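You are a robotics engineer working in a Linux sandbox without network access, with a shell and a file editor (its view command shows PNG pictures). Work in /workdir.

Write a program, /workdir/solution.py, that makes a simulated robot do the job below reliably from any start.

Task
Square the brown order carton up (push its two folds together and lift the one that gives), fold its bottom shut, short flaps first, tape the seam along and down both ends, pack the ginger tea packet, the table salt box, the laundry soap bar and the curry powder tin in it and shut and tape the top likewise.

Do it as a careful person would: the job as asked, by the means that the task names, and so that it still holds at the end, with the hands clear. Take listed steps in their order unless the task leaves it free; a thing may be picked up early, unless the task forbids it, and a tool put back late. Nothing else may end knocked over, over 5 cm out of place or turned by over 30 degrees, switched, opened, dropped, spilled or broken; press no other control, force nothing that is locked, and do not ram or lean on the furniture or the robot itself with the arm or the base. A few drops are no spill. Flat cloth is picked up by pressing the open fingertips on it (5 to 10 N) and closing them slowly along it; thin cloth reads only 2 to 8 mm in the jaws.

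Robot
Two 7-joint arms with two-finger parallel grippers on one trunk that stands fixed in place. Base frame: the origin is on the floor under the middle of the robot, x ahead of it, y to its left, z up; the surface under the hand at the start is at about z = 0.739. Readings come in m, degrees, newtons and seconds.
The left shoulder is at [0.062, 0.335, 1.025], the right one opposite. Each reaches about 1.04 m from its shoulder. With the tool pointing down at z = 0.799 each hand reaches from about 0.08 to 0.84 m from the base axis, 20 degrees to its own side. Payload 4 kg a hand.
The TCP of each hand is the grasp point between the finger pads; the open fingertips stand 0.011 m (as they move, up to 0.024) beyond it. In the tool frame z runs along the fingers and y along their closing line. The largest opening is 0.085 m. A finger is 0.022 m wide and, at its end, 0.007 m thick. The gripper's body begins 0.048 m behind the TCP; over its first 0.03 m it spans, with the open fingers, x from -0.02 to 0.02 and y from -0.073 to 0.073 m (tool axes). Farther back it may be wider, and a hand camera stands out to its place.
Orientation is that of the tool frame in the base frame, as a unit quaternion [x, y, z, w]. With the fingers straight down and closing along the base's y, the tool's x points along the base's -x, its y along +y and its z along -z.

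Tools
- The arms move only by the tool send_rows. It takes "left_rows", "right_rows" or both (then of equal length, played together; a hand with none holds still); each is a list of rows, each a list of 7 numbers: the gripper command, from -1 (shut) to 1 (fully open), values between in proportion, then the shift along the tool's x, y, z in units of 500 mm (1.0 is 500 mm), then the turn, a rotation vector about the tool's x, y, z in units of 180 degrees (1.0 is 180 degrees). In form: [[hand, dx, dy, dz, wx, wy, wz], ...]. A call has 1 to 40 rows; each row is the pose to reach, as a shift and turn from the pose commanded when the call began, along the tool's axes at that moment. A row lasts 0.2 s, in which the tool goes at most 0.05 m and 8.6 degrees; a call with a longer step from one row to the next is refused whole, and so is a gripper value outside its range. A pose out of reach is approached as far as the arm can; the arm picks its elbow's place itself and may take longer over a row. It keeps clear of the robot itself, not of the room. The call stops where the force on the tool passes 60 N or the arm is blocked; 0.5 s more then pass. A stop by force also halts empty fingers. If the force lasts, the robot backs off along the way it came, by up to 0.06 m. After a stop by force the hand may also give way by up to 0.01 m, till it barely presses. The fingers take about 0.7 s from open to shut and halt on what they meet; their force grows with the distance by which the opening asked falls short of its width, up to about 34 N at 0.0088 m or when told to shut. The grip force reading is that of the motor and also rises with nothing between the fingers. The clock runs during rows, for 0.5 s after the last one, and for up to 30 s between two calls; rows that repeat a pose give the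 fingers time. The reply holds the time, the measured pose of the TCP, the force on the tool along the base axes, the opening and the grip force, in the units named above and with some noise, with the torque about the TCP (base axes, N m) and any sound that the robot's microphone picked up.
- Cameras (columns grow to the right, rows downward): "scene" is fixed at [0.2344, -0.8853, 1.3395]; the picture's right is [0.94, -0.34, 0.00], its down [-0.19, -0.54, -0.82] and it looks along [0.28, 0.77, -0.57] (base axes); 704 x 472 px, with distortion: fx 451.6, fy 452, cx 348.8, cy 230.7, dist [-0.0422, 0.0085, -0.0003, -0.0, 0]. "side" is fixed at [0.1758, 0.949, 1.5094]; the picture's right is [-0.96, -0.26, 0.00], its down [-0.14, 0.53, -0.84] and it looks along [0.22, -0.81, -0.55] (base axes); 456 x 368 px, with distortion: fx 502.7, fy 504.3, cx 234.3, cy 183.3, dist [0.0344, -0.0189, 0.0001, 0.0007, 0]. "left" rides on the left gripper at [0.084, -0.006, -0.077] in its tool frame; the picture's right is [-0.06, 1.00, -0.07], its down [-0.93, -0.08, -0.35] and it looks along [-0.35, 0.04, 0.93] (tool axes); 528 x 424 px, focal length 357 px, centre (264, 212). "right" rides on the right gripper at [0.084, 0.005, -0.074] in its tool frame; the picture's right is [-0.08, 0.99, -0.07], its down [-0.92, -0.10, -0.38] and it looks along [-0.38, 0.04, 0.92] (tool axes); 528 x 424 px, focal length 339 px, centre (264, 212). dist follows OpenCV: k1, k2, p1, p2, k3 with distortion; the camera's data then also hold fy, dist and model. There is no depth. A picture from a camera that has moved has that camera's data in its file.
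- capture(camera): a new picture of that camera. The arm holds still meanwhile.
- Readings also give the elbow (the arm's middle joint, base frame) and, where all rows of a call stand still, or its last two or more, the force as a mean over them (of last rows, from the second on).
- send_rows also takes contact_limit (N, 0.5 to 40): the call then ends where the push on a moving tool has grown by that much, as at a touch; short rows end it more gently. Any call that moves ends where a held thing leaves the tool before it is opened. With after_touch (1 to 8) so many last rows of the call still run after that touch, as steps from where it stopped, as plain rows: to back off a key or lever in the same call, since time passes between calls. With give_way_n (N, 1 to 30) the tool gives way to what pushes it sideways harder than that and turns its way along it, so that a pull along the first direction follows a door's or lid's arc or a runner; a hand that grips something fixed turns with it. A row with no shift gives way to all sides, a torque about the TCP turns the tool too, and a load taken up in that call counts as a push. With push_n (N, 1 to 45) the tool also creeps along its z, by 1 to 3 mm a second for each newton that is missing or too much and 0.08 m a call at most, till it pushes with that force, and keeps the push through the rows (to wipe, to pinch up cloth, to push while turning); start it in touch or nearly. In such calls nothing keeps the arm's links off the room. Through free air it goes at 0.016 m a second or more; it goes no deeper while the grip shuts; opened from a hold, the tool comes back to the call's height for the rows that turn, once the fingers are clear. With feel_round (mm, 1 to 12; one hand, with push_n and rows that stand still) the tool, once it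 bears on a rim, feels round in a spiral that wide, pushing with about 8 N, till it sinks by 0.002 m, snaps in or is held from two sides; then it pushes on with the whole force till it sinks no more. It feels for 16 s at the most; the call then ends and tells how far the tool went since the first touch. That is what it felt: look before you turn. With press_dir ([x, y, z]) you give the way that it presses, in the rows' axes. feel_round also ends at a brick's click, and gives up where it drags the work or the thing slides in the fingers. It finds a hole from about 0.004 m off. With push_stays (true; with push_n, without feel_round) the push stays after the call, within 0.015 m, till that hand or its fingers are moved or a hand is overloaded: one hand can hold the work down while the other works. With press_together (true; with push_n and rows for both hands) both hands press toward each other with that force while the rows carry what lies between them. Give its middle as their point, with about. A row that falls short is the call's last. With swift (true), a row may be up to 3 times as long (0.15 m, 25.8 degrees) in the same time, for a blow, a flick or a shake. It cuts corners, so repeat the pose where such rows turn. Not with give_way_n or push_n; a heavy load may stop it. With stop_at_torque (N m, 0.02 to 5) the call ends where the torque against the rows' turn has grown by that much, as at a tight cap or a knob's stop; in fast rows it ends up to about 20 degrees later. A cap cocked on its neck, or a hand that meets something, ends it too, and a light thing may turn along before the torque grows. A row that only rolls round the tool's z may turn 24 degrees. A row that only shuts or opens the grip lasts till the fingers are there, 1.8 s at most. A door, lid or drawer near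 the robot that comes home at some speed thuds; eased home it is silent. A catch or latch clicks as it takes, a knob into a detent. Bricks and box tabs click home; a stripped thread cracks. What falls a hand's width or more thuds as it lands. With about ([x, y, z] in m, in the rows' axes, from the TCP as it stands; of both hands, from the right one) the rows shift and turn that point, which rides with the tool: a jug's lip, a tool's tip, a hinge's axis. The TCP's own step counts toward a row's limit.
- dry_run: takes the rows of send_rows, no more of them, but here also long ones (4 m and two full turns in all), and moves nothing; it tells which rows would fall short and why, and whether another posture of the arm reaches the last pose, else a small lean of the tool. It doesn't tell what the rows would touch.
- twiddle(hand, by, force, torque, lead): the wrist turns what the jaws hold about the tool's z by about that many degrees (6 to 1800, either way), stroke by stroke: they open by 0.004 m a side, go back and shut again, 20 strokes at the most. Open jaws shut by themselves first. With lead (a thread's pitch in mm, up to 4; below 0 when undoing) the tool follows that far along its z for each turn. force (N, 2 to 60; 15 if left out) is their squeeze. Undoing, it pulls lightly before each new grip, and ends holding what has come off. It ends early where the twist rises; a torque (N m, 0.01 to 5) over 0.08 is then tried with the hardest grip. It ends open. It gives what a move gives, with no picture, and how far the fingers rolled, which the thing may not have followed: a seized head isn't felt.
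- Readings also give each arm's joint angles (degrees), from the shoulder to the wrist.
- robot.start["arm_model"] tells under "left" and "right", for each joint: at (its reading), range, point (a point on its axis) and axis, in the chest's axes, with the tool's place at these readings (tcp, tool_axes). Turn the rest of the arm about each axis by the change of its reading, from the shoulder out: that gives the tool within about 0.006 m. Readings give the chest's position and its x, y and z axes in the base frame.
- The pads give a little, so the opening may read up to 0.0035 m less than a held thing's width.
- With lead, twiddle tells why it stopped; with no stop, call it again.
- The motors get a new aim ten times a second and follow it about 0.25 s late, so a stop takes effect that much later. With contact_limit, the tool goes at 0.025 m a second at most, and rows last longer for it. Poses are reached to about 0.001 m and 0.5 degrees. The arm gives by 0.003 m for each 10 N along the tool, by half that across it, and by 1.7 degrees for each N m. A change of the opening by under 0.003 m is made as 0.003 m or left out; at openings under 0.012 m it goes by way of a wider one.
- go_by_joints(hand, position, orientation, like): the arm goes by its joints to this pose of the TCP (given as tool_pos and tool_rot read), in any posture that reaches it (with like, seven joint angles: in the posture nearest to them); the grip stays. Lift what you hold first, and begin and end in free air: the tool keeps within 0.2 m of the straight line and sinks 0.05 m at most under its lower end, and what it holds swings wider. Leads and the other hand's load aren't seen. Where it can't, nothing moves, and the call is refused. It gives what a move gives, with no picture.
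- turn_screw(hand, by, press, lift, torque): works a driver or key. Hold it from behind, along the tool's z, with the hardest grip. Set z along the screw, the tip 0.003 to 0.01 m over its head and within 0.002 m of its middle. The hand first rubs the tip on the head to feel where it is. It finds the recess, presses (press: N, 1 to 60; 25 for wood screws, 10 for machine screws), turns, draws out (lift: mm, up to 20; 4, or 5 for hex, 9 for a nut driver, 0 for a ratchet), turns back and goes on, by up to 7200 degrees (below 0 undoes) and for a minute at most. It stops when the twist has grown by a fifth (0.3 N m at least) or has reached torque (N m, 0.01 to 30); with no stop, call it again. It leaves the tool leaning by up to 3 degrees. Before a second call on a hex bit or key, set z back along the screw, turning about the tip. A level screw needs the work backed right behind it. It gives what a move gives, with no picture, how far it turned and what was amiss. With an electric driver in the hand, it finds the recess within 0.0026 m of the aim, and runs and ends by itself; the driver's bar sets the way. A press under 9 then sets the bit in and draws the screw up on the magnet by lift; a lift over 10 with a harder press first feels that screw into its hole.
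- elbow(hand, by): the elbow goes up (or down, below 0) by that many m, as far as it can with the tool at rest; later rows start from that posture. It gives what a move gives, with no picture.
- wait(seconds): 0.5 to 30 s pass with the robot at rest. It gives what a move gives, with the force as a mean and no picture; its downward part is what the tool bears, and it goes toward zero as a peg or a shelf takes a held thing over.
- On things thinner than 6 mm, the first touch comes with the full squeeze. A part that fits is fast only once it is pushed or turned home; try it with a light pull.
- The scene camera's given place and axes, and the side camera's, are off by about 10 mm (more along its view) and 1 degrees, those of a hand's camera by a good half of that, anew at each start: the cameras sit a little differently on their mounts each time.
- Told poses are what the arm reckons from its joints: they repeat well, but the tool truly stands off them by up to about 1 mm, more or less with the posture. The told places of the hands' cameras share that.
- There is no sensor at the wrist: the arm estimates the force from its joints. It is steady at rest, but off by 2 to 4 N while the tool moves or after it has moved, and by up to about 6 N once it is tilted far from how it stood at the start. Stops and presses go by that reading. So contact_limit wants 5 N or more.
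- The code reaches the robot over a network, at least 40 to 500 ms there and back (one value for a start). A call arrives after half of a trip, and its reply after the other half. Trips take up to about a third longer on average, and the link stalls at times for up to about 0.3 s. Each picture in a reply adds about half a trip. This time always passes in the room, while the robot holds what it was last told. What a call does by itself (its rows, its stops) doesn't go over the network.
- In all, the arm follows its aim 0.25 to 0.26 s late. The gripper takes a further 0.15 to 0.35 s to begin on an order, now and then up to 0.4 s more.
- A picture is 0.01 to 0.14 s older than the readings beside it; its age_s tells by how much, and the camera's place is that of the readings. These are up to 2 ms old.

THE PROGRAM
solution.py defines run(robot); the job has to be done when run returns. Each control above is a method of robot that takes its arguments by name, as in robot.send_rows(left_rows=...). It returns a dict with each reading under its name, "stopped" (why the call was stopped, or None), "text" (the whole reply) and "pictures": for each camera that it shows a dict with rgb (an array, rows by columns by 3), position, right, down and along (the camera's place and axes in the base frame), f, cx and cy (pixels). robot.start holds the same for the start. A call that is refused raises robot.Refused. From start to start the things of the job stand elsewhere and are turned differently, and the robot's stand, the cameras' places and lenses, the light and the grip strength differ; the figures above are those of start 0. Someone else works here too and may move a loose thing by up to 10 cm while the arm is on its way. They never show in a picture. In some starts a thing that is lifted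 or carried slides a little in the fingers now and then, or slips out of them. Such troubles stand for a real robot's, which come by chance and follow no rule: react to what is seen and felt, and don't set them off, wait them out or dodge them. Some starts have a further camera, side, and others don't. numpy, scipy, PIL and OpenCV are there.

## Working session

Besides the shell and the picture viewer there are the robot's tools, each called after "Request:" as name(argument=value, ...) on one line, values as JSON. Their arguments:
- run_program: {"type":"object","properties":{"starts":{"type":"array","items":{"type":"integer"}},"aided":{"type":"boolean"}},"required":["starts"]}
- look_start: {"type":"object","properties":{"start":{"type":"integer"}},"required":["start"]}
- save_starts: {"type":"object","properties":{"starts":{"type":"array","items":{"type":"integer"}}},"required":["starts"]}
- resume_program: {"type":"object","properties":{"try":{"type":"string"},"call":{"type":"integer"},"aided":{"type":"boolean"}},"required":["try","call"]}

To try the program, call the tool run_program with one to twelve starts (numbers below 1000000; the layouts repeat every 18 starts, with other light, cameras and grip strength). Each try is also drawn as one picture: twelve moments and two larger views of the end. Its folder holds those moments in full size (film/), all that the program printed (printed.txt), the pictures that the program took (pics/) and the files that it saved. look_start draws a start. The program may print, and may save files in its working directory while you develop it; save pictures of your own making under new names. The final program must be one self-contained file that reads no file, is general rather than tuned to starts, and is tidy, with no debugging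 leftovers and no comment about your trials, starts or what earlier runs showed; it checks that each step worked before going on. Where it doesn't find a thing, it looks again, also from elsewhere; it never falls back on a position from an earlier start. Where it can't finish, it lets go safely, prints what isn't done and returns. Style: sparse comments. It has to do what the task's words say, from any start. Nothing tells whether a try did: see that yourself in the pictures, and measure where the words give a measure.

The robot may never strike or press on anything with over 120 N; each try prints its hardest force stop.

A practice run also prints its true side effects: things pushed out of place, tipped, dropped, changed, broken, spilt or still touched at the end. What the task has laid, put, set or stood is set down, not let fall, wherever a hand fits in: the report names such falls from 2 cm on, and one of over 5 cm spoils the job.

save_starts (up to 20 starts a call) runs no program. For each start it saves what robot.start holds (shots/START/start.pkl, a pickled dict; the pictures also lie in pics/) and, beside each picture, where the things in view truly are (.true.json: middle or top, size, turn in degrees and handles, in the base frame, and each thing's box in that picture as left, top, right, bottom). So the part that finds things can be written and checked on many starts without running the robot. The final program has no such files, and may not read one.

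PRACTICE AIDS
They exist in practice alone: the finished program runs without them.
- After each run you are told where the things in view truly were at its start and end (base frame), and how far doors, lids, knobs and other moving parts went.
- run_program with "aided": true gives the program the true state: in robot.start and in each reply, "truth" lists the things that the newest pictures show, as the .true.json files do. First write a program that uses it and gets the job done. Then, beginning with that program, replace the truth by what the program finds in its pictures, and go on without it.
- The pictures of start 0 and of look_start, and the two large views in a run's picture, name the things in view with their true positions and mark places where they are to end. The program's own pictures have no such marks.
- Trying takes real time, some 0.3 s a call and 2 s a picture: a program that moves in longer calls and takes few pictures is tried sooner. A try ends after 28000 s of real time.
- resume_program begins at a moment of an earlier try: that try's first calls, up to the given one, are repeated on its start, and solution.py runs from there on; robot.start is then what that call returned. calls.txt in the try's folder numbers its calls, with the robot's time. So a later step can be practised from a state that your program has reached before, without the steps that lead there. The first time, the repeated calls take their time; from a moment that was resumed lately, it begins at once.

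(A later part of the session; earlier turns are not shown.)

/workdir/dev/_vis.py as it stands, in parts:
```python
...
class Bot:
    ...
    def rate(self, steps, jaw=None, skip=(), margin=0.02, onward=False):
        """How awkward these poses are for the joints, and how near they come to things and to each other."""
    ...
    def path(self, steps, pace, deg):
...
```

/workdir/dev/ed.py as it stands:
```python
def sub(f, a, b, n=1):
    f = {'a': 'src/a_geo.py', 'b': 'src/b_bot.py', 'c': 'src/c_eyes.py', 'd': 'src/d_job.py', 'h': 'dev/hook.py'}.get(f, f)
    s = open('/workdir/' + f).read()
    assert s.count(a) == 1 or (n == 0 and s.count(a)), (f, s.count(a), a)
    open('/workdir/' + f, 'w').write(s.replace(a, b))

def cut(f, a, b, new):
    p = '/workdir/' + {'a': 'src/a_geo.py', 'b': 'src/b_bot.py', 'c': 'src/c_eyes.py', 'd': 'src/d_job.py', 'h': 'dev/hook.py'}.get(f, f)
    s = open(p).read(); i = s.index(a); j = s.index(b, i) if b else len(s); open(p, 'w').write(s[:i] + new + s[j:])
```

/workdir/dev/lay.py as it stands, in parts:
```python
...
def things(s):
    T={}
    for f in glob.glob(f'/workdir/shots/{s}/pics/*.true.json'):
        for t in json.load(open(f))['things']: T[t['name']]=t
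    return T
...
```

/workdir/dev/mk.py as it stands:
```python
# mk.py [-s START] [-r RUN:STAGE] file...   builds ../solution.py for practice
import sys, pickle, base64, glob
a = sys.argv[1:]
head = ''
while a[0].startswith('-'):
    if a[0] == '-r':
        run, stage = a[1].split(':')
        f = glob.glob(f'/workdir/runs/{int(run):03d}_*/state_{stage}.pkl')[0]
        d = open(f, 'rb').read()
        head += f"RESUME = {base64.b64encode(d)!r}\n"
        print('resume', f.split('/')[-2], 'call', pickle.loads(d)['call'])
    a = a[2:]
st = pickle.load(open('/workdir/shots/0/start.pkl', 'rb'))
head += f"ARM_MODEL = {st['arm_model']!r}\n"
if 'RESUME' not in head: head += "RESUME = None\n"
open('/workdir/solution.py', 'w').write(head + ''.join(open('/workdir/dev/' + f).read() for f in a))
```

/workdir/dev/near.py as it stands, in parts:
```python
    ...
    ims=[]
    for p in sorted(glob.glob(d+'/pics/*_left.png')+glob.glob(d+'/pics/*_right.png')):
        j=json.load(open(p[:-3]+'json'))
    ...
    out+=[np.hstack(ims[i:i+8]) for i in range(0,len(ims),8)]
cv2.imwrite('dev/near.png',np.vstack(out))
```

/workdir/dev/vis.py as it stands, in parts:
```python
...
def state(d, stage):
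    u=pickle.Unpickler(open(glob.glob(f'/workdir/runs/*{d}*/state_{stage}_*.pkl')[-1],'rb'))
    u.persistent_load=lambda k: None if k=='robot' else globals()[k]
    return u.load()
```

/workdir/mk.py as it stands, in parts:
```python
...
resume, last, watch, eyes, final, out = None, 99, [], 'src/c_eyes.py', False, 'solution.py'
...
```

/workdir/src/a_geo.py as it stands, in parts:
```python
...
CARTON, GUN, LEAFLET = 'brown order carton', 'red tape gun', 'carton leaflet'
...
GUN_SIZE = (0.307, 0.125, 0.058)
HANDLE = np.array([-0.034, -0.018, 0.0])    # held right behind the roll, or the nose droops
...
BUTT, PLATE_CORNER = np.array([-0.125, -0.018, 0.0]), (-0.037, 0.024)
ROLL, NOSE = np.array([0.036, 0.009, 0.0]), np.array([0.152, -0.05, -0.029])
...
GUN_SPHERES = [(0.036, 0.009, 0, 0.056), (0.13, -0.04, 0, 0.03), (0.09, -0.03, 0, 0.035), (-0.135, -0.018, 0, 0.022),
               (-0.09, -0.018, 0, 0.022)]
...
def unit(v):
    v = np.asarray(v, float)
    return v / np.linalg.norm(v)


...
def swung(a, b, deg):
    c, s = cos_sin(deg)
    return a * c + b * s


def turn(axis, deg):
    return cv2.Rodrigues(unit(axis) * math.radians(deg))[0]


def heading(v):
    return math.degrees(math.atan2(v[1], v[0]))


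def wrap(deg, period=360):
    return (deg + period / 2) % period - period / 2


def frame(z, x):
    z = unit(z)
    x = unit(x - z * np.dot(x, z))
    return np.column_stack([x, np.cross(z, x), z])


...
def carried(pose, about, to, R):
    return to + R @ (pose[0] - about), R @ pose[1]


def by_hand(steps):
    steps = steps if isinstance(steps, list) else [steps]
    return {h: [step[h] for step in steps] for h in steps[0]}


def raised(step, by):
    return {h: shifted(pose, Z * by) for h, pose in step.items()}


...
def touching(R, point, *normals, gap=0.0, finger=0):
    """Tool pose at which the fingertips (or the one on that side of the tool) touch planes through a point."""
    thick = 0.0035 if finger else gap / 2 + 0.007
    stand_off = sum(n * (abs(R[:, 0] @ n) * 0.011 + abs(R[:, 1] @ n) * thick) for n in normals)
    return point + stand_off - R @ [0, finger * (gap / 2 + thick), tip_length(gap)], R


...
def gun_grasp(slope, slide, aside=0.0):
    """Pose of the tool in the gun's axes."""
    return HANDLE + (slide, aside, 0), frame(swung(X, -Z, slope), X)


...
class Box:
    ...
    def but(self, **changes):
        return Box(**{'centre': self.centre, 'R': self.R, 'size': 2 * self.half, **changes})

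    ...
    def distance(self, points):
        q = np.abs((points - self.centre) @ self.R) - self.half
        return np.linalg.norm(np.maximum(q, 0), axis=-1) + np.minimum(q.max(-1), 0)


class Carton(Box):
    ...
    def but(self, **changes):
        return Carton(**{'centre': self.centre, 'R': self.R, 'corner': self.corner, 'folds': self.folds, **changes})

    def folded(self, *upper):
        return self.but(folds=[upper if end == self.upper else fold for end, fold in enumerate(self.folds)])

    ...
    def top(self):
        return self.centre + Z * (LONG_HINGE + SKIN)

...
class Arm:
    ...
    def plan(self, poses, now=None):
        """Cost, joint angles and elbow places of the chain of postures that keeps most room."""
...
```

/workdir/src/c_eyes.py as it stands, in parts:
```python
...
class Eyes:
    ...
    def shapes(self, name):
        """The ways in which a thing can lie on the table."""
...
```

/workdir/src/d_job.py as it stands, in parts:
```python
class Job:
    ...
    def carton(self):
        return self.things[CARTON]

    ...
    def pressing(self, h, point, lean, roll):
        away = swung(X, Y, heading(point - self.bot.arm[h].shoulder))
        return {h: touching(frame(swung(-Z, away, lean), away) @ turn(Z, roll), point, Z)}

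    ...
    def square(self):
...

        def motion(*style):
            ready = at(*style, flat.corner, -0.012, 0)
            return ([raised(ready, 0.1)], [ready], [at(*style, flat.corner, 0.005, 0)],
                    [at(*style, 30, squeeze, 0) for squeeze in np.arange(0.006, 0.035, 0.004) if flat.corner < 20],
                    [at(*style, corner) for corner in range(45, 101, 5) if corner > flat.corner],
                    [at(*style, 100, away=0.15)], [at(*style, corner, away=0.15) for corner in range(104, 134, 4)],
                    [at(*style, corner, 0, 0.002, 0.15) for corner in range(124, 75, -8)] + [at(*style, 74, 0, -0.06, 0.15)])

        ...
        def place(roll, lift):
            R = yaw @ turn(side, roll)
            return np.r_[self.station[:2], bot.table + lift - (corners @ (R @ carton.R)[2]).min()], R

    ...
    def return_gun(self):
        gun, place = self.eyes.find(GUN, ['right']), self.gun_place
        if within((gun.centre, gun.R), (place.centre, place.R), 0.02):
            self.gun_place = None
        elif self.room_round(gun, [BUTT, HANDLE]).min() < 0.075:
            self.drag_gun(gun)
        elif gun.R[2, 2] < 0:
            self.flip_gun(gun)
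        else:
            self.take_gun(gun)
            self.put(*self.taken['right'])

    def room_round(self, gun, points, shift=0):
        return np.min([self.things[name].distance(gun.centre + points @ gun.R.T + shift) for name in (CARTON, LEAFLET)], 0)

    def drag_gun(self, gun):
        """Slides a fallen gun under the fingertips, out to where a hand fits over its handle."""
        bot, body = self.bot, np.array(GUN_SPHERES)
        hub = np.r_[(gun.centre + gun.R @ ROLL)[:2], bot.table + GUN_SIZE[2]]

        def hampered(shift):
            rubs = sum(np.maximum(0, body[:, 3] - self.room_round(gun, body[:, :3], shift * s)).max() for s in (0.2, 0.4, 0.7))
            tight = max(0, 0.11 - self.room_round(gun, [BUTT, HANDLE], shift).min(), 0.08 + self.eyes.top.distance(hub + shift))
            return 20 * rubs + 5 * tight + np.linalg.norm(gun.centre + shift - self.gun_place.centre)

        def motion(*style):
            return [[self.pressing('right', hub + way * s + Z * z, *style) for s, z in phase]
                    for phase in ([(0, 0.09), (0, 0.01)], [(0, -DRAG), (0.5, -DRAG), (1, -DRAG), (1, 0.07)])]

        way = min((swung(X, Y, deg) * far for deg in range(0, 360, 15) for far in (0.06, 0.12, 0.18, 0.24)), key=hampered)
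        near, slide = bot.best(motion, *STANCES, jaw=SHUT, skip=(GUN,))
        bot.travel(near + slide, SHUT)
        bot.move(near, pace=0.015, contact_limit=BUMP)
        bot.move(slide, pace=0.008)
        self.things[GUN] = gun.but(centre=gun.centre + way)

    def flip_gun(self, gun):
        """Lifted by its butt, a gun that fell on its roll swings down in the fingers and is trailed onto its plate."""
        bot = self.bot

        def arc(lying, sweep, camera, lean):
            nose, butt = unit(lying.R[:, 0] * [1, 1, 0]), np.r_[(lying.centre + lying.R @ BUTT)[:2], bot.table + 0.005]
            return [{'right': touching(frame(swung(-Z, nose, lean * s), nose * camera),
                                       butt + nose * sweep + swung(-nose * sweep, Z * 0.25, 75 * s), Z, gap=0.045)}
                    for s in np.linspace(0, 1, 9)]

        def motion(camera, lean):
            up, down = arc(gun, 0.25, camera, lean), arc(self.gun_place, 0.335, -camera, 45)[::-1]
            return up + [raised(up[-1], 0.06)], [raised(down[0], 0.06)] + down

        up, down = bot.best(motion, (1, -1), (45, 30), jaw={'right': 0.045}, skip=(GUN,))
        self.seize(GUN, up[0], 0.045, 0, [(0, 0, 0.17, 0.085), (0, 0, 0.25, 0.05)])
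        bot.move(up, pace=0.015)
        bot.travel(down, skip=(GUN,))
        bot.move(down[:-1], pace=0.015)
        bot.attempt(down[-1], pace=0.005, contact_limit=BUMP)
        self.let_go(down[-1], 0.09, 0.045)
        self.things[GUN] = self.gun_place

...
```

View /workdir/runs/084_start3026/film.png

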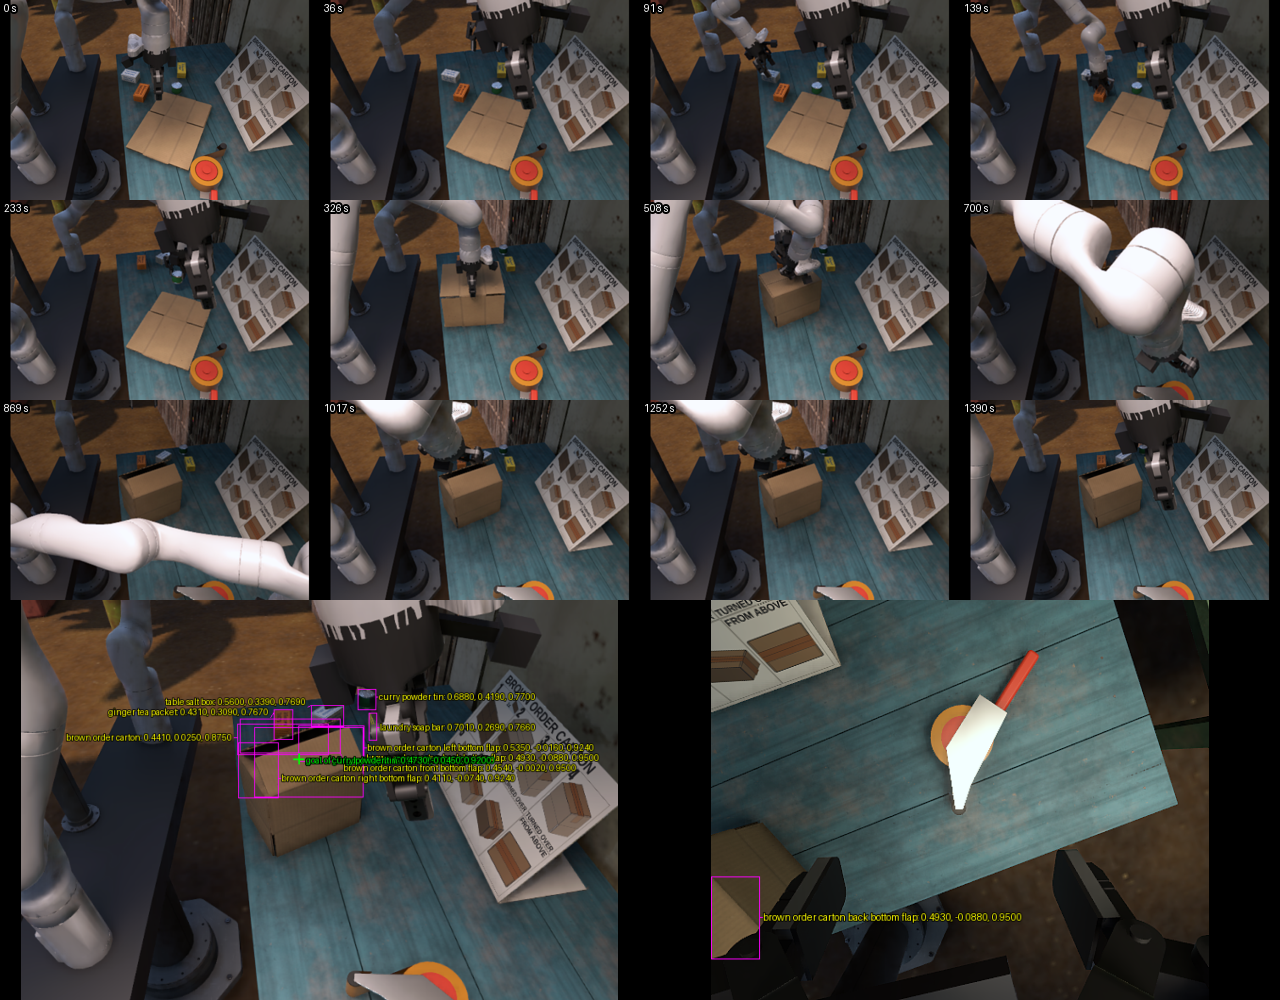

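```bash
cd /workdir && cat dev/x_fallen.py | cut -c1-200; echo ------; cat dev/x_slip.py | cut -c1-200; echo ------; cut -c1-170 dev/hook.py | head -120; echo -----; cat mk.py | cut -c1-170; echo ----; cat dev/vis.py | cut -c1-170 | head -50; ls runs/081_start3012 | tr '\n' ' '
```

```text
_seal = Job.seal
def seal(self):
    Job.seal = _seal
    if getattr(self, 'patched', 0): return _seal(self)
    self.patched = 1; bot = self.bot
    bot.last = bot.robot.start; bot.aim = {h: bot.pose(h) for h in HANDS}; bot.jaw = dict(SHUT)
    self.eyes.otherwise = [self.carton.folded(90, 50)]; self.things[CARTON] = self.carton.folded(90, 90); self.gun_place = self.things[GUN]
    raise Trouble('fallen')
Job.seal = seal
TRIES = 3
------

_put, DROPPED = Job.put, []
def put(self, name, place, height, opening, leeway=0.04):
    bot, (h,) = self.bot, place
    if name != GUN and name not in DROPPED:
        DROPPED.append(name)
        bot.travel([raised(place, height), place], skip=(name,))
        bot.move(raised(place, 0.055), pace=0.01)
        bot.jaw[h] = opening
        bot.send([{h: bot.aim[h]}] * 4)
    return _put(self, name, place, height, opening, leeway)
Job.put = put
------


import pickle, base64, sys, traceback, time
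np.set_printoptions(precision=3, suppress=True, linewidth=200)


def truth(rep):
    t = rep.get('truth')
    if t is None:
        return {}
    if isinstance(t, dict):
        t = t.get('things', t)
    if isinstance(t, dict):
        out = {}
        for v in t.values():
            for a in (v['things'] if isinstance(v, dict) else v):
                out[a['name']] = a
        return out
    return {a['name']: a for a in t}


def carton_truth(T):
    k = 'brown order carton '
    if any(k + n + ' wall' not in T for n in ('right', 'back', 'left')):
        print('   no carton truth', [n[len(k):] for n in T if n.startswith(k)])
        return None
    FR, BR, BL = (np.array(T[k + n + ' wall']['pivot']) for n in ('right', 'back', 'left'))
    R = frame(-unit(T[k + 'back wall']['axis']), BL - BR)
    c = (np.array(T[k + 'right wall']['centre']) + T[k + 'left wall']['centre']) / 2
    return Carton(c, R, T[k + 'right wall']['now'])


def brief(T):
    s = ''
    for n, t in T.items():
        if n.startswith('brown') and 'now' in t:
            short = ''.join(w[0] for w in n.split()[3:])
            s += f"{short}:{t['now']:.0f} " * (abs(t['now']) > 2.5 and short not in ('bw', 'lw'))
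    if CARTON in T: s += f"{T[CARTON]['centre']} y{T[CARTON]['yaw']} t{T[CARTON]['tilt']}"
    return s


BOT = []


class Spy:
    def __init__(self, robot, calls=0):
        self.robot, self.calls, self.start, self.Refused = robot, calls, robot.start, robot.Refused
        self.first, self.T = truth(robot.start), {}

    def __getattr__(self, name):
        def call(**k):
            r = getattr(self.robot, name)(**k)
            self.calls += 1
            self.first = {**truth(r), **self.first}
            st = traceback.extract_stack()[:-1]
            f = [f for f in st if f.name in Job.__dict__][-1:] or st[-1:]
            where = f"{f[0].name}:{SOURCE[f[0].lineno - 1].strip()[:34]}"
            if any(f.name == 'travel' for f in st): where = f[0].name + ':travel'
            if name == 'capture':
                T = self.T = truth(r)
                pickle.dump((k['camera'], T, r.get('pictures', {}).get(k['camera'])), open(f'shot_{self.calls:03d}.pkl', 'wb')) if k['camera'] in HANDS else 0
                if k['camera'] not in HANDS: print(self.calls, 'shot', brief(T) if 'flip_gun' not in WATCH else [T.get(GUN, {}).get(k) for k in ('centre', 'yaw', 'tilt')]
            else:
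                s = ''
                for h in HANDS:
                    if h + '_rows' in k or k.get('hand') == h:
                        F = r.get(h + '_mean force') or r[h + '_wrist_force']
                        s += f" |{h[0]} F{np.round(F).astype(int)} gap{r[h + '_finger_gap'] * 1000:.0f} g{r[h + '_grip_force']:.0f}"
                        if BOT and h + '_rows' in k and 'travel' not in where:
                            p0, R0 = BOT[0].aim[h]
                            d = (np.array(r[h + '_tool_pos']) - p0 - R0 @ np.array(k[h + '_rows'][-1][1:4]) * 0.5) * 1000
                            if np.abs(d).max() > 1.4: s += f' d{np.round(d).astype(int)}'
                        if 'travel' in where or r['stopped']: s += f" q{np.round(r[h + '_joint angles']).astype(int)}"
                print(self.calls, f"{r['t']:.0f}s", where, name * (name != 'send_rows'), s, r['stopped'] or '', r.get('heard') or '')
                if WATCH and f[0].name in WATCH and name == 'send_rows' and 'travel' not in where and 'find' not in where:
                    self.capture(camera=WATCH[0])
            return r
        return call


class Keep(pickle.Pickler):
    def persistent_id(self, o):
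        if isinstance(o, Spy): return 'robot'
        if isinstance(o, type) and globals().get(o.__name__) is o: return o.__name__


def run(robot):
    import io
    spy = Spy(robot)
    sys.__stdout__ = sys.stdout
    OUT = sys.stdout = io.StringIO()
    first = 0
    if RESUME:
        import zlib
        u = pickle.Unpickler(io.BytesIO(zlib.decompress(base64.b64decode(RESUME))))
        u.persistent_load = lambda k: spy if k == 'robot' else globals()[k]
        spy.calls, first, job = u.load()
    else:
        job = Job(spy)
    if hasattr(job, 'slope'): job.gun_style = job.slope, dict(GRASPS)[job.slope]
    BOT.append(job.bot)
    for i, (name, action, done) in list(enumerate(job.steps()))[first:LAST + 1] + [(min(LAST + 1, 14), ('end', 0, lambda: 1))]:
        job.eyes.overview = job.eyes.latest = []
        if i: job.eyes.seen = np.float32(job.eyes.seen > 0.5)
        with open(f'state_{i}_{spy.calls}.pkl', 'wb') as f:
            Keep(f).dump((spy.calls, i, job))
        print('=====', i, name, 'call', spy.calls, 'cpu', round(time.process_time()))
        try:
            job.achieve(action, done)
        except Exception:
            print('FAILED', traceback.format_exc()[-700:])
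            break
    spy.capture(camera='scene')
    sys.stdout = sys.__stdout__
    print('reached', i, name, 'setbacks', OUT.getvalue().count('Setback'))
    open('log.txt', 'w').write(OUT.getvalue())
    pickle.dump((spy.first, vars(job.eyes.top)), open('first.pkl', 'wb'))


-----
#!/usr/bin/env python3
# mk.py [-r RUN[:START]:STAGE] [-l LAST] [-w cam,stage,...] [-v] [-f] [extra files]   (-v real vision, -f final)
import sys, base64, glob
a = sys.argv[1:]
resume, last, watch, eyes, final, out = None, 99, [], 'src/c_eyes.py', False, 'solution.py'
while a and a[0].startswith('-'):
    k = a.pop(0)
    if k == '-r':
        run, stage = a.pop(0).split(':')
        f = glob.glob(f'/workdir/runs/{int(run.split("_")[0]):03d}_*{(run.split("_") + [""])[1]}/**/state_{stage}_*.pkl', recursive=True)[0]
        resume = base64.b64encode(__import__('zlib').compress(open(f, 'rb').read()))
        print('resume', f)
    if k == '-l': last = int(a.pop(0))
    if k == '-w': watch = a.pop(0).split(',')
    if k == '-s': eyes = 'dev/stub.py'
    if k == '-f': final, eyes = True, 'src/c_eyes.py'
    if k == '-o': out = a.pop(0)
s = ''.join(open('/workdir/' + f).read() for f in ['src/a_geo.py', 'src/b_bot.py', eyes, 'src/d_job.py'])
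if not final:
    s = s.replace("(offset - off) @ way", "(offset - off) @ way; print('   @', round(offset @ way * 1000), round((ROLLER_GIVE - lack) * 1000), 'R' * bot.heard.count('rip'
    src = s.split('\n')
    s += f'\nRESUME = {resume!r}\nLAST = {last}\nWATCH = {watch!r}\nSOURCE = {src!r} + [""] * 999\n' + open('/workdir/dev/hook.py').read()
    s += ''.join(open('/workdir/' + f).read() for f in a)
open('/workdir/' + out, 'w').write(s)
----
import sys, pickle, glob, os, time, subprocess
sys.path.insert(0,'/workdir/dev')
subprocess.run(['/workdir/mk.py','-o','dev/_vis.py'])
exec(compile(open('/workdir/dev/_vis.py').read(),'/workdir/dev/_vis.py','exec'))
from lay import things
from rect import load
class R0:
    def __init__(s,n): s.start=pickle.load(open(f'/workdir/shots/{n}/start.pkl','rb')); s.T={}
def draw(shot, items):
    im=np.ascontiguousarray(shot.rgb.astype(np.uint8)[...,::-1])
    for n,t in items:
        for p in parts(n,t): cv2.polylines(im,[cv2.convexHull((shot.pixels(p)*16).astype(np.int32))],True,(0,255,0),1,cv2.LINE_AA,4)
    return im
def sheet(ims,cols,w=528):
    ims=[cv2.resize(i,(w,int(w*i.shape[0]/i.shape[1])),interpolation=cv2.INTER_AREA) for i in ims]; ims+=[ims[0]*0]*(-len(ims)%cols)
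    cv2.imwrite('/workdir/v/a.png',np.vstack([np.hstack(ims[i:i+cols]) for i in range(0,len(ims),cols)]))
def labels(shot):
    im=np.zeros(shot.rgb.shape,np.uint8)
    for n,c in (('table',(90,60,0)),(CARTON,(60,110,160)),(TEA,(0,120,255)),(SOAP,(0,255,255)),(SALT,(255,255,255)),(GUN,(0,0,255))):
        if n in shot.masks: im[shot.masks[n]]=c
    return im

import re
def session(d):
    """Eyes with the calibration of that run, and a loader of its shots."""
    d=glob.glob('/workdir/runs/*'+d+'*')[-1]; log=open(d+'/log.txt').read()
    r=R0(17); r.calls=0; e=Eyes(Bot(r))
    m=re.search(r'calibrated \S+ (\[.*?\]) (\[.*?\]).*tint \[(.*?)\]',log); t=np.array(m[3].split(),float)
    for k,h in enumerate(HANDS):
        f=np.array(eval(m[k+1])); e.fix[h]=np.r_[f[:3]/1000,np.radians(f[3:])]; e.tint[h]=t[2*k:2*k+2]
    e.bot.table=float(re.search(r'table ([\d.]+)',log)[1])
    e.first,e.top=pickle.load(open(d+'/first.pkl','rb'))
    def shot(n):
        h,T,p=pickle.load(open(f'{d}/shot_{n:03d}.pkl','rb')); s=Shot(p,e.fix[h],e.tint[h]); s.T=T; return s
    return e,shot,sorted(int(f[:-4].split('_')[-1]) for f in glob.glob(d+'/shot_*.pkl'))

def state(d, stage):
    u=pickle.Unpickler(open(glob.glob(f'/workdir/runs/*{d}*/state_{stage}_*.pkl')[-1],'rb'))
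    u.persistent_load=lambda k: None if k=='robot' else globals()[k]
    return u.load()
calls.txt film film.png first.pkl log.txt pics printed.txt shot_003.pkl shot_004.pkl shot_011.pkl shot_013.pkl shot_016.pkl shot_018.pkl shot_021.pkl shot_024.pkl shot_026.pkl shot_028.pkl shot_030.pkl shot_031.pkl shot_034.pkl shot_037.pkl shot_039.pkl shot_041.pkl shot_044.pkl shot_046.pkl shot_048.pkl shot_050.pkl shot_054.pkl shot_055.pkl shot_057.pkl shot_060.pkl shot_070.pkl shot_073.pkl shot_087.pkl shot_088.pkl shot_099.pkl shot_100.pkl shot_107.pkl shot_108.pkl shot_127.pkl shot_128.pkl shot_152.pkl shot_153.pkl shot_165.pkl shot_166.pkl shot_190.pkl shot_192.pkl shot_195.pkl shot_198.pkl shot_200.pkl shot_203.pkl shot_206.pkl shot_209.pkl shot_252.pkl shot_253.pkl shot_255.pkl shot_258.pkl shot_259.pkl shot_282.pkl shot_283.pkl shot_311.pkl shot_312.pkl shot_324.pkl shot_325.pkl shot_337.pkl shot_338.pkl shot_340.pkl shot_343.pkl shot_354.pkl shot_355.pkl shot_359.pkl shot_364.pkl shot_377.pkl shot_378.pkl shot_381.pkl shot_386.pkl shot_397.pkl shot_398.pkl shot_401.pkl shot_404.pkl shot_415.pkl shot_416.pkl shot_419.pkl shot_420.pkl shot_445.pkl shot_448.pkl shot_451.pkl shot_454.pkl shot_456.pkl shot_467.pkl shot_468.pkl shot_471.pkl shot_474.pkl shot_478.pkl shot_482.pkl shot_484.pkl shot_494.pkl shot_495.pkl shot_497.pkl shot_508.pkl shot_509.pkl shot_512.pkl shot_523.pkl shot_524.pkl shot_526.pkl shot_538.pkl shot_539.pkl shot_541.pkl shot_552.pkl shot_553.pkl shot_560.pkl shot_561.pkl shot_563.pkl shot_575.pkl shot_576.pkl shot_578.pkl shot_590.pkl shot_591.pkl shot_593.pkl shot_603.pkl shot_604.pkl shot_606.pkl shot_617.pkl shot_618.pkl shot_620.pkl shot_630.pkl shot_631.pkl shot_638.pkl shot_639.pkl shot_641.pkl shot_654.pkl shot_655.pkl shot_657.pkl shot_667.pkl shot_668.pkl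 shot_670.pkl shot_680.pkl shot_681.pkl shot_683.pkl shot_693.pkl shot_694.pkl shot_696.pkl shot_707.pkl shot_708.pkl shot_715.pkl shot_716.pkl shot_719.pkl shot_722.pkl shot_732.pkl shot_733.pkl shot_735.pkl shot_738.pkl shot_746.pkl shot_747.pkl shot_750.pkl shot_751.pkl shot_754.pkl shot_756.pkl shot_764.pkl shot_765.pkl shot_767.pkl shot_769.pkl shot_777.pkl shot_778.pkl shot_780.pkl shot_782.pkl shot_790.pkl shot_791.pkl shot_794.pkl shot_796.pkl shot_804.pkl shot_805.pkl shot_807.pkl shot_809.pkl shot_817.pkl shot_818.pkl shot_821.pkl shot_823.pkl shot_831.pkl shot_832.pkl shot_834.pkl shot_836.pkl shot_844.pkl shot_845.pkl shot_852.pkl shot_853.pkl solution.py state_0_0.pkl state_10_325.pkl state_11_338.pkl state_12_420.pkl state_1_55.pkl state_2_88.pkl state_3_100.pkl state_4_128.pkl state_5_153.pkl state_6_166.pkl state_7_253.pkl state_8_259.pkl state_9_312.pkl 
```

```bash
cd /workdir && python3 - <<'E'
import glob,os,cv2,numpy as np
d='runs/084_start3031'
ps=sorted(glob.glob(d+'/pics/*_left.png')+glob.glob(d+'/pics/*_right.png'))
ps=[p for p in ps if 'right' in p][-18:-8]
ims=[]
for p in ps:
    im=cv2.imread(p); h,w=im.shape[:2]
    im=cv2.resize(im[h//2-150:h//2+130,w//2-140:w//2+140],(230,230))
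    im=np.clip(im*(130/max(im.mean(),1)),0,255).astype(np.uint8)
    cv2.putText(im,os.path.basename(p)[:-4],(3,14),0,0.45,(0,255,255),1); ims.append(im)
cv2.imwrite('dev/near.png',np.vstack([np.hstack(ims[:5]),np.hstack(ims[5:])]))
E
```

```text
(no output)
```

View /workdir/dev/near.png

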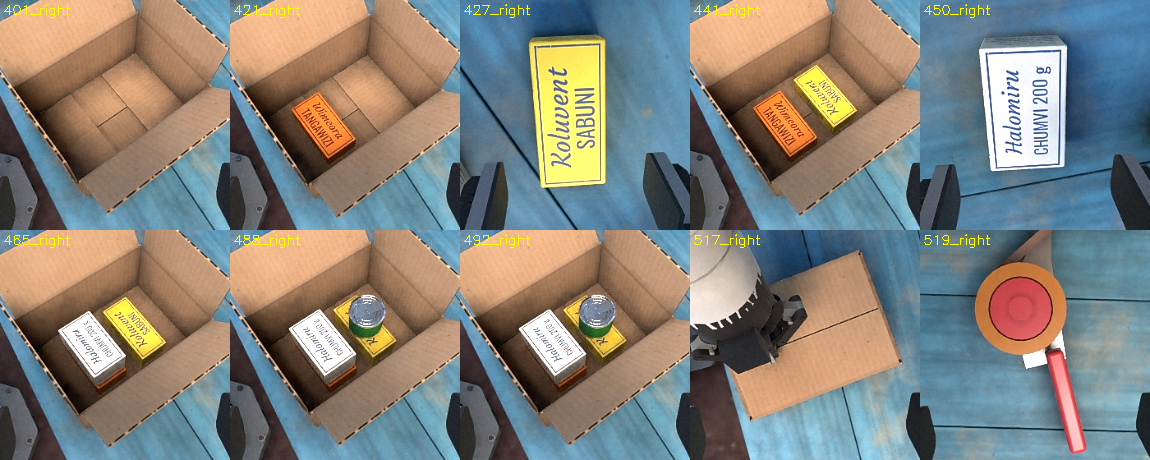

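```bash
cd /workdir && python3 - <<'E'
exec(open('dev/ed.py').read())
sub('d',"        elif self.room_round(gun, [BUTT, HANDLE]).min() < 0.075:\n","        elif self.cramp(gun) > 1:\n")
cut('d',"    def drag_gun(self, gun):","        def motion(*style):\n            return [[self.pressing('right', hub",'''    def cramp(self, gun):
        """Over 1 where the right hand lacks the room or the reach to take up a gun that lies so."""
        take = {'right': carried(gun_grasp(*self.gun_style), 0, gun.centre, gun.R)}
        ways = [self.hoisting(gun, 0.25, camera, 30) for camera in (1, -1)] if gun.R[2, 2] < 0 else [[take]]
        strain = min(self.bot.arm['right'].plan(by_hand([raised(way[0], 0.09)] + way)['right'])[0] for way in ways)
        return max(0, 0.11 - self.room_round(gun, [BUTT, HANDLE]).min()) / 0.035 + max(0, strain - 200) / 100

    def drag_gun(self, gun):
        """Slides a fallen gun under the fingertips, to where the hand gets at its handle."""
        bot, body = self.bot, np.array(GUN_SPHERES)
        hub = np.r_[(gun.centre + gun.R @ ROLL)[:2], bot.table + GUN_SIZE[2]]

        def hampered(shift):
            rubs = sum(np.maximum(0, body[:, 3] - self.room_round(gun, body[:, :3], shift * s)).max() for s in (0.2, 0.4, 0.7))
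            brink, moved = max(0, 0.08 + self.eyes.top.distance(hub + shift)), gun.but(centre=gun.centre + shift)
            return 20 * (rubs + brink) + 0.3 * math.log1p(self.cramp(moved)) + math.dist(moved.centre, self.gun_place.centre)

''')
cut('d',"    def flip_gun(self, gun):","            return up + [raised(up[-1], 0.06)]",'''    def hoisting(self, gun, sweep, camera, lean):
        """Steps that raise the butt of a lying gun toward its nose."""
        nose, butt = unit(gun.R[:, 0] * [1, 1, 0]), np.r_[(gun.centre + gun.R @ BUTT)[:2], self.bot.table + 0.005]
        return [{'right': touching(frame(swung(-Z, nose, lean * s), nose * camera),
                                   butt + nose * sweep + swung(-nose * sweep, Z * 0.25, 75 * s), Z, gap=0.045)}
                for s in np.linspace(0, 1, 9)]

    def flip_gun(self, gun):
        """Lifted by its butt, a gun that fell on its roll swings down in the fingers and is trailed onto its plate."""
        bot = self.bot

        def motion(camera, lean):
            up, down = self.hoisting(gun, 0.25, camera, lean), self.hoisting(self.gun_place, 0.335, -camera, 45)[::-1]
''')
E
grep -n "def return_gun" src/d_job.py; sed -n "$(grep -n 'def drag_gun' src/d_job.py | cut -d: -f1),+48p" src/d_job.py | sed -n '8,14p;30,48p'; ./mk.py -l 5
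```

```text
464:    def return_gun(self):
            brink, moved = max(0, 0.08 + self.eyes.top.distance(hub + shift)), gun.but(centre=gun.centre + shift)
            return 20 * (rubs + brink) + 0.3 * math.log1p(self.cramp(moved)) + math.dist(moved.centre, self.gun_place.centre)

        def motion(*style):
            return [[self.pressing('right', hub + way * s + Z * z, *style) for s, z in phase]
                    for phase in ([(0, 0.09), (0, 0.01)], [(0, -DRAG), (0.5, -DRAG), (1, -DRAG), (1, 0.07)])]

        """Lifted by its butt, a gun that fell on its roll swings down in the fingers and is trailed onto its plate."""
        bot = self.bot

        def motion(camera, lean):
            up, down = self.hoisting(gun, 0.25, camera, lean), self.hoisting(self.gun_place, 0.335, -camera, 45)[::-1]
            return up + [raised(up[-1], 0.06)], [raised(down[0], 0.06)] + down

        up, down = bot.best(motion, (1, -1), (45, 30), jaw={'right': 0.045}, skip=(GUN,))
        self.seize(GUN, up[0], 0.045, 0, [(0, 0, 0.17, 0.085), (0, 0, 0.25, 0.05)])
        bot.move(up, pace=0.015)
        bot.travel(down, skip=(GUN,))
        bot.move(down[:-1], pace=0.015)
        bot.attempt(down[-1], pace=0.005, contact_limit=BUMP)
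        self.let_go(down[-1], 0.09, 0.045)
        self.things[GUN] = self.gun_place

    def take_gun(self, gun):
        self.gun_place = self.gun_place or gun
        grasp = gun_grasp(*self.gun_style)
```

Request:
run_program(starts=[3026], aided=true)

```text
start 3026: the program ran to its end; ended at 465 s after 203 calls; force stops 0; side effects: none; picture: runs/085_start3026/film.png
truly, at the start (base frame, m): brown order carton middle [0.592, -0.087, 0.751], turned -118.0 degrees; ginger tea packet middle [0.43, 0.049, 0.767], turned -110.0 degrees; brown order carton inside top [0.553, -0.066, 0.827], turned -118.0 degrees; table salt box middle [0.373, 0.182, 0.769], turned 155.0 degrees; laundry soap bar middle [0.647, 0.214, 0.766], turned -98.0 degrees; curry powder tin middle [0.601, 0.062, 0.77], turned 140.0 degrees; brown order carton back wall middle [0.523, -0.219, 0.76], turned to 178.0 degrees (shut 90.0, open 0.0); brown order carton right wall middle [0.509, -0.246, 0.753], turned to 2.0 degrees (shut 90.0, open 0.0); brown order carton back bottom flap middle [0.444, -0.178, 0.76], turned to 0.0 degrees (shut 90.0, open 0.0); brown order carton right bottom flap middle [0.433, -0.207, 0.753], turned to -0.0 degrees (shut 90.0, open 0.0); brown order carton back top flap middle [0.601, -0.261, 0.76], turned to 0.0 degrees (shut 90.0, open 0.0); brown order carton right top flap middle [0.584, -0.285, 0.753], turned to -0.0 degrees (shut 90.0, open 0.0); brown order carton front bottom flap middle [0.513, -0.045, 0.751], turned to 0.0 degrees (shut 90.0, open 0.0); brown order carton left wall middle [0.606, -0.06, 0.757], turned to 2.0 degrees (shut 90.0, open 0.0); red tape gun middle [0.642, -0.433, 0.778], turned 77.0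 degrees; brown order carton left bottom flap middle [0.531, -0.021, 0.757], turned to 0.0 degrees (shut 90.0, open 0.0)
truly, at the end (base frame, m): brown order carton middle [0.439, 0.029, 0.875], turned -155.0 degrees; ginger tea packet middle [0.431, 0.308, 0.767], turned -90.0 degrees; brown order carton inside top [0.472, -0.04, 0.92], turned -155.0 degrees; table salt box middle [0.56, 0.34, 0.769], turned -135.0 degrees; laundry soap bar middle [0.7, 0.27, 0.766], turned -90.0 degrees; curry powder tin middle [0.69, 0.42, 0.77], turned 126.0 degrees; brown order carton front bottom flap middle [0.439, 0.029, 0.964], turned to 0.0 degrees (shut 90.0, open 0.0); brown order carton back bottom flap middle [0.504, -0.11, 0.964], turned to 0.0 degrees (shut 90.0, open 0.0); brown order carton right bottom flap middle [0.375, -0.086, 0.96], turned to 0.1 degrees (shut 90.0, open 0.0); brown order carton left bottom flap middle [0.567, 0.005, 0.96], turned to 0.5 degrees (shut 90.0, open 0.0); brown order carton back wall middle [0.504, -0.11, 0.875], turned to 90.5 degrees (shut 90.0, open 0.0); brown order carton right wall middle [0.375, -0.086, 0.875], turned to 89.5 degrees (shut 90.0, open 0.0); brown order carton left wall middle [0.568, 0.006, 0.875], turned to 89.5 degrees (shut 90.0, open 0.0); brown order carton front top flap middle [0.439, 0.029, 0.787], turned to 0.2 degrees (shut 90.0, open 0.0); brown order carton back top flap middle [0.504, -0.11, 0.787], turned to 0.3 degrees (shut 90.0, open 0.0); brown order carton right top flap middle [0.375, -0.086, 0.791], turned to -0.0 degrees (shut 90.0, open 0.0)
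truly, parts that move: brown order carton back wall turns from 90 (shut) to 0 (open) degrees: 178 at the start, 47.4 to 178 on the way, 90.5 at the end; brown order carton right wall turns from 90 (shut) to 0 (open) degrees: 2 at the start, 2 to 132.6 on the way, 89.5 at the end; brown order carton back bottom flap turns from 90 (shut) to 0 (open) degrees: 0 at the start, 0 to 0 on the way, 0 at the end; brown order carton right bottom flap turns from 90 (shut) to 0 (open) degrees: -0 at the start, -0 to 0.1 on the way, 0.1 at the end; brown order carton back top flap turns from 90 (shut) to 0 (open) degrees: 0 at the start, 0 to 0.3 on the way, 0.3 at the end; brown order carton right top flap turns from 90 (shut) to 0 (open) degrees: -0 at the start, -0 to -0 on the way, -0 at the end; brown order carton front bottom flap turns from 90 (shut) to 0 (open) degrees: 0 at the start, 0 to 0 on the way, 0 at the end; brown order carton left wall turns from 90 (shut) to 0 (open) degrees: 2 at the start, 2 to 132.6 on the way, 89.5 at the end
reached 6 end setbacks 0
```

```bash
cd /workdir && cat > dev/fallen.py <<'E'
exec(open('/workdir/dev/vis.py').read())
import collections
from multiprocessing import Pool
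def trial(a):
    d,stage,seed=a
    job=state(d,stage)[2]; bot=job.bot; rng=np.random.default_rng(seed)
    job.things[CARTON]=job.carton.folded(90,50); place=job.gun_place=job.things[GUN]
    body=np.array(GUN_SPHERES)
    while 1:
        up=rng.random()<0.4; sh=job.eyes.shapes(GUN)[not up]
        gun=sh.but(centre=place.centre+np.r_[rng.normal(size=2)*0.13,0],R=turn(Z,rng.uniform(0,360))@sh.R)
        if (job.room_round(gun,body[:,:3])>body[:,3]).all() and job.eyes.top.distance(gun.centre+gun.R@ROLL)<-0.04: break
    g0=gun; rates=[]
    best=bot.best
    class Done(Exception): pass
    def b(motion,*o,**k):
        r=best(motion,*o,**k); rates.append(round(bot.rate(sum(r,[]),k['jaw'],k['skip']))); return r
    bot.best=b; bot.travel=bot.move=bot.attempt=lambda *a,**k:None
    def seize(*a): raise Done
    job.seize=seize
    n=0; job.things[GUN]=gun
    while job.cramp(gun)>1 and n<4:
        job.drag_gun(gun); gun=job.things[GUN]; n+=1
    if not up:
        try: job.flip_gun(gun)
        except Done: pass
    else:
        t={'right': carried(gun_grasp(*job.gun_style), 0, gun.centre, gun.R)}
        rates.append(round(bot.rate([raised(t,0.09),t],{'right':0.05},(GUN,))))
    return d,up,g0.centre[:2].round(2),round(wrap(heading(g0.R[:,0])-heading(g0.centre-bot.arm['right'].shoulder))),n,round(job.cramp(gun),1),rates,gun.centre[:2].round(2)
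if __name__=='__main__':
    t=time.time()
    res=Pool(os.cpu_count()).map(trial,[(d,s,k) for d,s in (('085_',6),('081_start3012',12),('081_start246',6),('081_start204',12),('081_start3007',6)) for k in range(30)])
    print(time.time()-t,collections.Counter((r[1],r[4]) for r in res))
    bad=[r for r in res if r[5]>1 or max(r[6])>600]
    print(len(bad),'of',len(res))
    for r in bad[:30]: print(*r)
E
OMP_NUM_THREADS=1 python3 dev/fallen.py 2>&1 | cut -c1-170 | tail -34
```

```text
3.199211597442627 Counter({(False, 0): 82, (True, 0): 51, (False, 1): 9, (True, 1): 5, (False, 2): 3})
11 of 150
085_ False [ 0.87 -0.76] 163 2 0.0 [66, 1, 2673] [ 0.58 -0.39]
085_ False [ 0.68 -0.47] 94 0 0.0 [100074] [ 0.68 -0.47]
085_ False [ 0.72 -0.3 ] 122 1 0.0 [1, 2783] [ 0.6  -0.42]
085_ False [ 0.69 -0.5 ] 148 1 0.0 [1, 1577] [ 0.6  -0.35]
085_ False [ 0.74 -0.31] 115 1 0.0 [1, 2008] [ 0.62 -0.43]
081_start3012 False [ 0.53 -0.56] 159 0 0.8 [5823] [ 0.53 -0.56]
081_start246 False [ 0.85 -0.8 ] 165 2 0.0 [71, 1, 714] [ 0.56 -0.42]
081_start246 True [ 0.8 -0.3] 8 1 0.0 [15405, 1] [ 0.63 -0.47]
081_start246 False [ 0.67 -0.53] 151 1 0.0 [1, 3055] [ 0.58 -0.45]
081_start204 False [ 0.52 -0.56] 159 0 0.7 [5608] [ 0.52 -0.56]
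081_start3007 False [ 0.41 -0.66] 176 0 0.0 [3691] [ 0.41 -0.66]
```

```bash
cd /workdir && python3 - <<'E'
exec(open('dev/ed.py').read())
sub('d',"        strain = min(self.bot.arm['right'].plan(by_hand([raised(way[0], 0.09)] + way)['right'])[0] for way in ways)\n",
"        strain = min(self.bot.rate([raised(way[0], 0.09)] + way, {'right': 0.05}, (GUN,)) for way in ways)\n")
sub('d',"""        up, down = bot.best(motion, (1, -1), (45, 30), jaw={'right': 0.045}, skip=(GUN,))
""","""        up, down = min(itertools.starmap(motion, itertools.product((1, -1), (45, 30))),
                       key=lambda phases: sum(bot.rate(phase, {'right': 0.045}, (GUN,)) for phase in phases))
""")
s=open('dev/fallen.py').read()
s=s.replace("""        try: job.flip_gun(gun)
        except Done: pass
""","""        job.seize=job.let_go=lambda *a:None; mv=[]; bot.move=lambda s,**k: mv.append(round(bot.rate(s,{'right':0.045},(GUN,))))
        job.flip_gun(gun); rates+=mv
""").replace("range(30)]","range(80)]")
open('dev/fallen.py','w').write(s)
E
OMP_NUM_THREADS=1 python3 dev/fallen.py 2>&1 | cut -c1-170 | tail -34
```

```text
16.04819655418396 Counter({(False, 0): 189, (True, 0): 125, (False, 1): 50, (True, 1): 29, (False, 2): 7})
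37 of 400
085_ False [ 0.87 -0.76] 163 2 0.0 [66, 1, 2673, 1] [ 0.58 -0.39]
085_ False [ 0.72 -0.3 ] 122 1 0.0 [1, 2744, 1] [ 0.6  -0.42]
085_ False [ 0.69 -0.5 ] 148 1 0.0 [1, 1519, 1] [ 0.6  -0.35]
085_ False [ 0.74 -0.31] 115 1 0.0 [1, 2008, 1] [ 0.62 -0.43]
085_ False [ 0.68 -0.35] 172 1 0.0 [1, 4163, 1] [ 0.52 -0.44]
085_ False [ 0.68 -0.41] 117 1 0.0 [1, 1116, 1] [ 0.63 -0.44]
085_ False [ 0.51 -0.32] -171 0 0.0 [2165, 1] [ 0.51 -0.32]
085_ False [ 0.7  -0.23] 114 1 0.0 [1, 1248, 1] [ 0.61 -0.39]
085_ False [ 0.94 -0.65] -158 2 0.0 [65, 1, 3837, 1] [ 0.53 -0.41]
085_ False [ 0.62 -0.62] 142 1 0.0 [1, 1907, 1] [ 0.62 -0.44]
085_ False [ 0.64 -0.45] 118 0 0.0 [2304, 1] [ 0.64 -0.45]
085_ False [ 0.75 -0.43] -163 1 0.0 [1, 1452, 1] [ 0.51 -0.43]
085_ False [ 0.69 -0.09] -117 1 0.0 [1, 3071, 1] [ 0.69 -0.33]
085_ False [ 0.67 -0.34] -119 1 0.0 [1, 749, 1] [ 0.64 -0.45]
081_start3012 False [ 0.53 -0.56] 159 0 0.8 [5823, 96] [ 0.53 -0.56]
081_start3012 False [ 0.52 -0.41] -180 0 0.0 [2781, 96] [ 0.52 -0.41]
081_start3012 False [ 0.78 -0.71] -151 2 0.0 [34, 1, 1087, 96] [ 0.49 -0.5 ]
081_start3012 False [ 0.59 -0.4 ] -127 0 0.7 [830, 96] [ 0.59 -0.4 ]
081_start3012 False [ 0.62 -0.36] 161 1 0.0 [1, 2455, 96] [ 0.49 -0.49]
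081_start246 False [ 0.85 -0.8 ] 165 2 0.0 [71, 1, 714, 13] [ 0.56 -0.42]
081_start246 True [ 0.8 -0.3] 8 1 0.0 [15405, 1] [ 0.63 -0.47]
081_start246 False [ 0.67 -0.53] 151 1 0.0 [1, 3055, 13] [ 0.58 -0.45]
081_start246 False [ 0.66 -0.39] 175 1 0.0 [1, 3653, 13] [ 0.54 -0.42]
081_start246 False [ 0.66 -0.44] 121 0 0.0 [4135, 13] [ 0.66 -0.44]
081_start246 False [ 0.78 -0.5 ] -123 1 0.0 [13, 1091, 13] [ 0.61 -0.45]
081_start246 False [ 0.92 -0.68] -156 2 0.0 [69, 1, 3643, 13] [ 0.55 -0.39]
081_start204 False [ 0.52 -0.56] 159 0 0.7 [5608, 102] [ 0.52 -0.56]
081_start204 False [ 0.51 -0.41] -180 0 0.0 [2668, 102] [ 0.51 -0.41]
081_start204 False [ 0.78 -0.71] -151 2 0.0 [34, 1, 977, 102] [ 0.49 -0.5 ]
081_start204 False [ 0.46 -0.68] 156 0 0.8 [5961, 102] [ 0.46 -0.68]
```

```bash
cd /workdir && python3 - <<'E'
exec(open('dev/ed.py').read())
sub('d',"self.hoisting(gun, 0.25, camera, 30) for","self.hoisting(gun, 0.25, camera, 15) for")
cut('d',"        return [{'right': touching(frame(swung(-Z, nose, lean * s)","        self.seize(GUN, up[0], 0.045",'''        arc = [{'right': touching(frame(swung(-Z, nose, lean * s), nose * camera),
                                  butt + nose * sweep + swung(-nose * sweep, Z * 0.25, 75 * s), Z, gap=0.045)}
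               for s in np.linspace(0, 1, 9)]
        return arc + [raised(arc[-1], 0.06)]

    def flip_gun(self, gun):
        """Lifted by its butt, a gun that fell on its roll swings down in the fingers and is trailed onto its plate."""
        bot = self.bot
        up, down = min(((self.hoisting(gun, 0.25, camera, lean), self.hoisting(self.gun_place, 0.335, -camera, 45)[::-1])
                        for camera in (1, -1) for lean in (30, 15)),
                       key=lambda phases: sum(bot.rate(phase, {'right': 0.045}, (GUN,)) for phase in phases))
''')
E
OMP_NUM_THREADS=1 python3 dev/fallen.py 2>&1 | cut -c1-170 | tail -14; sed -n 236,256p runs/084_start3026/calls.txt | tr '\n' ';'; ./mk.py -r 85_3026:6 -l 7 dev/x_fallen.py
```

```text
   best b motion [(1, (-15, 0))] 
   best b motion [(1, (-15, 0))] 
   best b motion [(1, (-15, 0))] 
   best b motion [(1, (-15, 0))] 
   best b motion [(1, (-15, 0))] 
   best b motion [(17, (15, 0))] 
   best b motion [(5, (-15, 0))] 
   best b motion [(2, (-15, 0))] 
   best b motion [(4661, (5, 90))] rS3147q4=145@2/6,r1-order-0@0/6
   best b motion [(1, (-15, 0))] 
17.423564434051514 Counter({(False, 0): 177, (True, 0): 125, (False, 1): 64, (True, 1): 29, (False, 2): 5})
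2 of 400
081_start246 True [ 0.8 -0.3] 8 1 0.0 [15405, 1] [ 0.63 -0.47]
081_start3007 False [ 0.29 -0.25] 100 1 0.0 [4661, 21, 1] [ 0.35 -0.48]
236 542.4 s send_rows;237 544.4 s send_rows;238 549.4 s send_rows;239 550.4 s send_rows;240 554.5 s send_rows;241 556.9 s send_rows;242 558.8 s send_rows;243 561.2 s send_rows;244 563.5 s send_rows;245 564.7 s send_rows;246 564.9 s capture;247 565.3 s capture;248 569.1 s send_rows;249 570.7 s send_rows;250 570.9 s capture;251 572.9 s send_rows;252 573.8 s send_rows;253 574.0 s capture;254 579.1 s send_rows;255 580.4 s send_rows;256 580.6 s capture;resume /workdir/runs/085_start3026/state_6_202.pkl
```

```bash
cd /workdir && ./mk.py -r 85_3026:6 -w scene,flip_gun,drag_gun dev/x_fallen.py
```

```text
resume /workdir/runs/085_start3026/state_6_202.pkl
```

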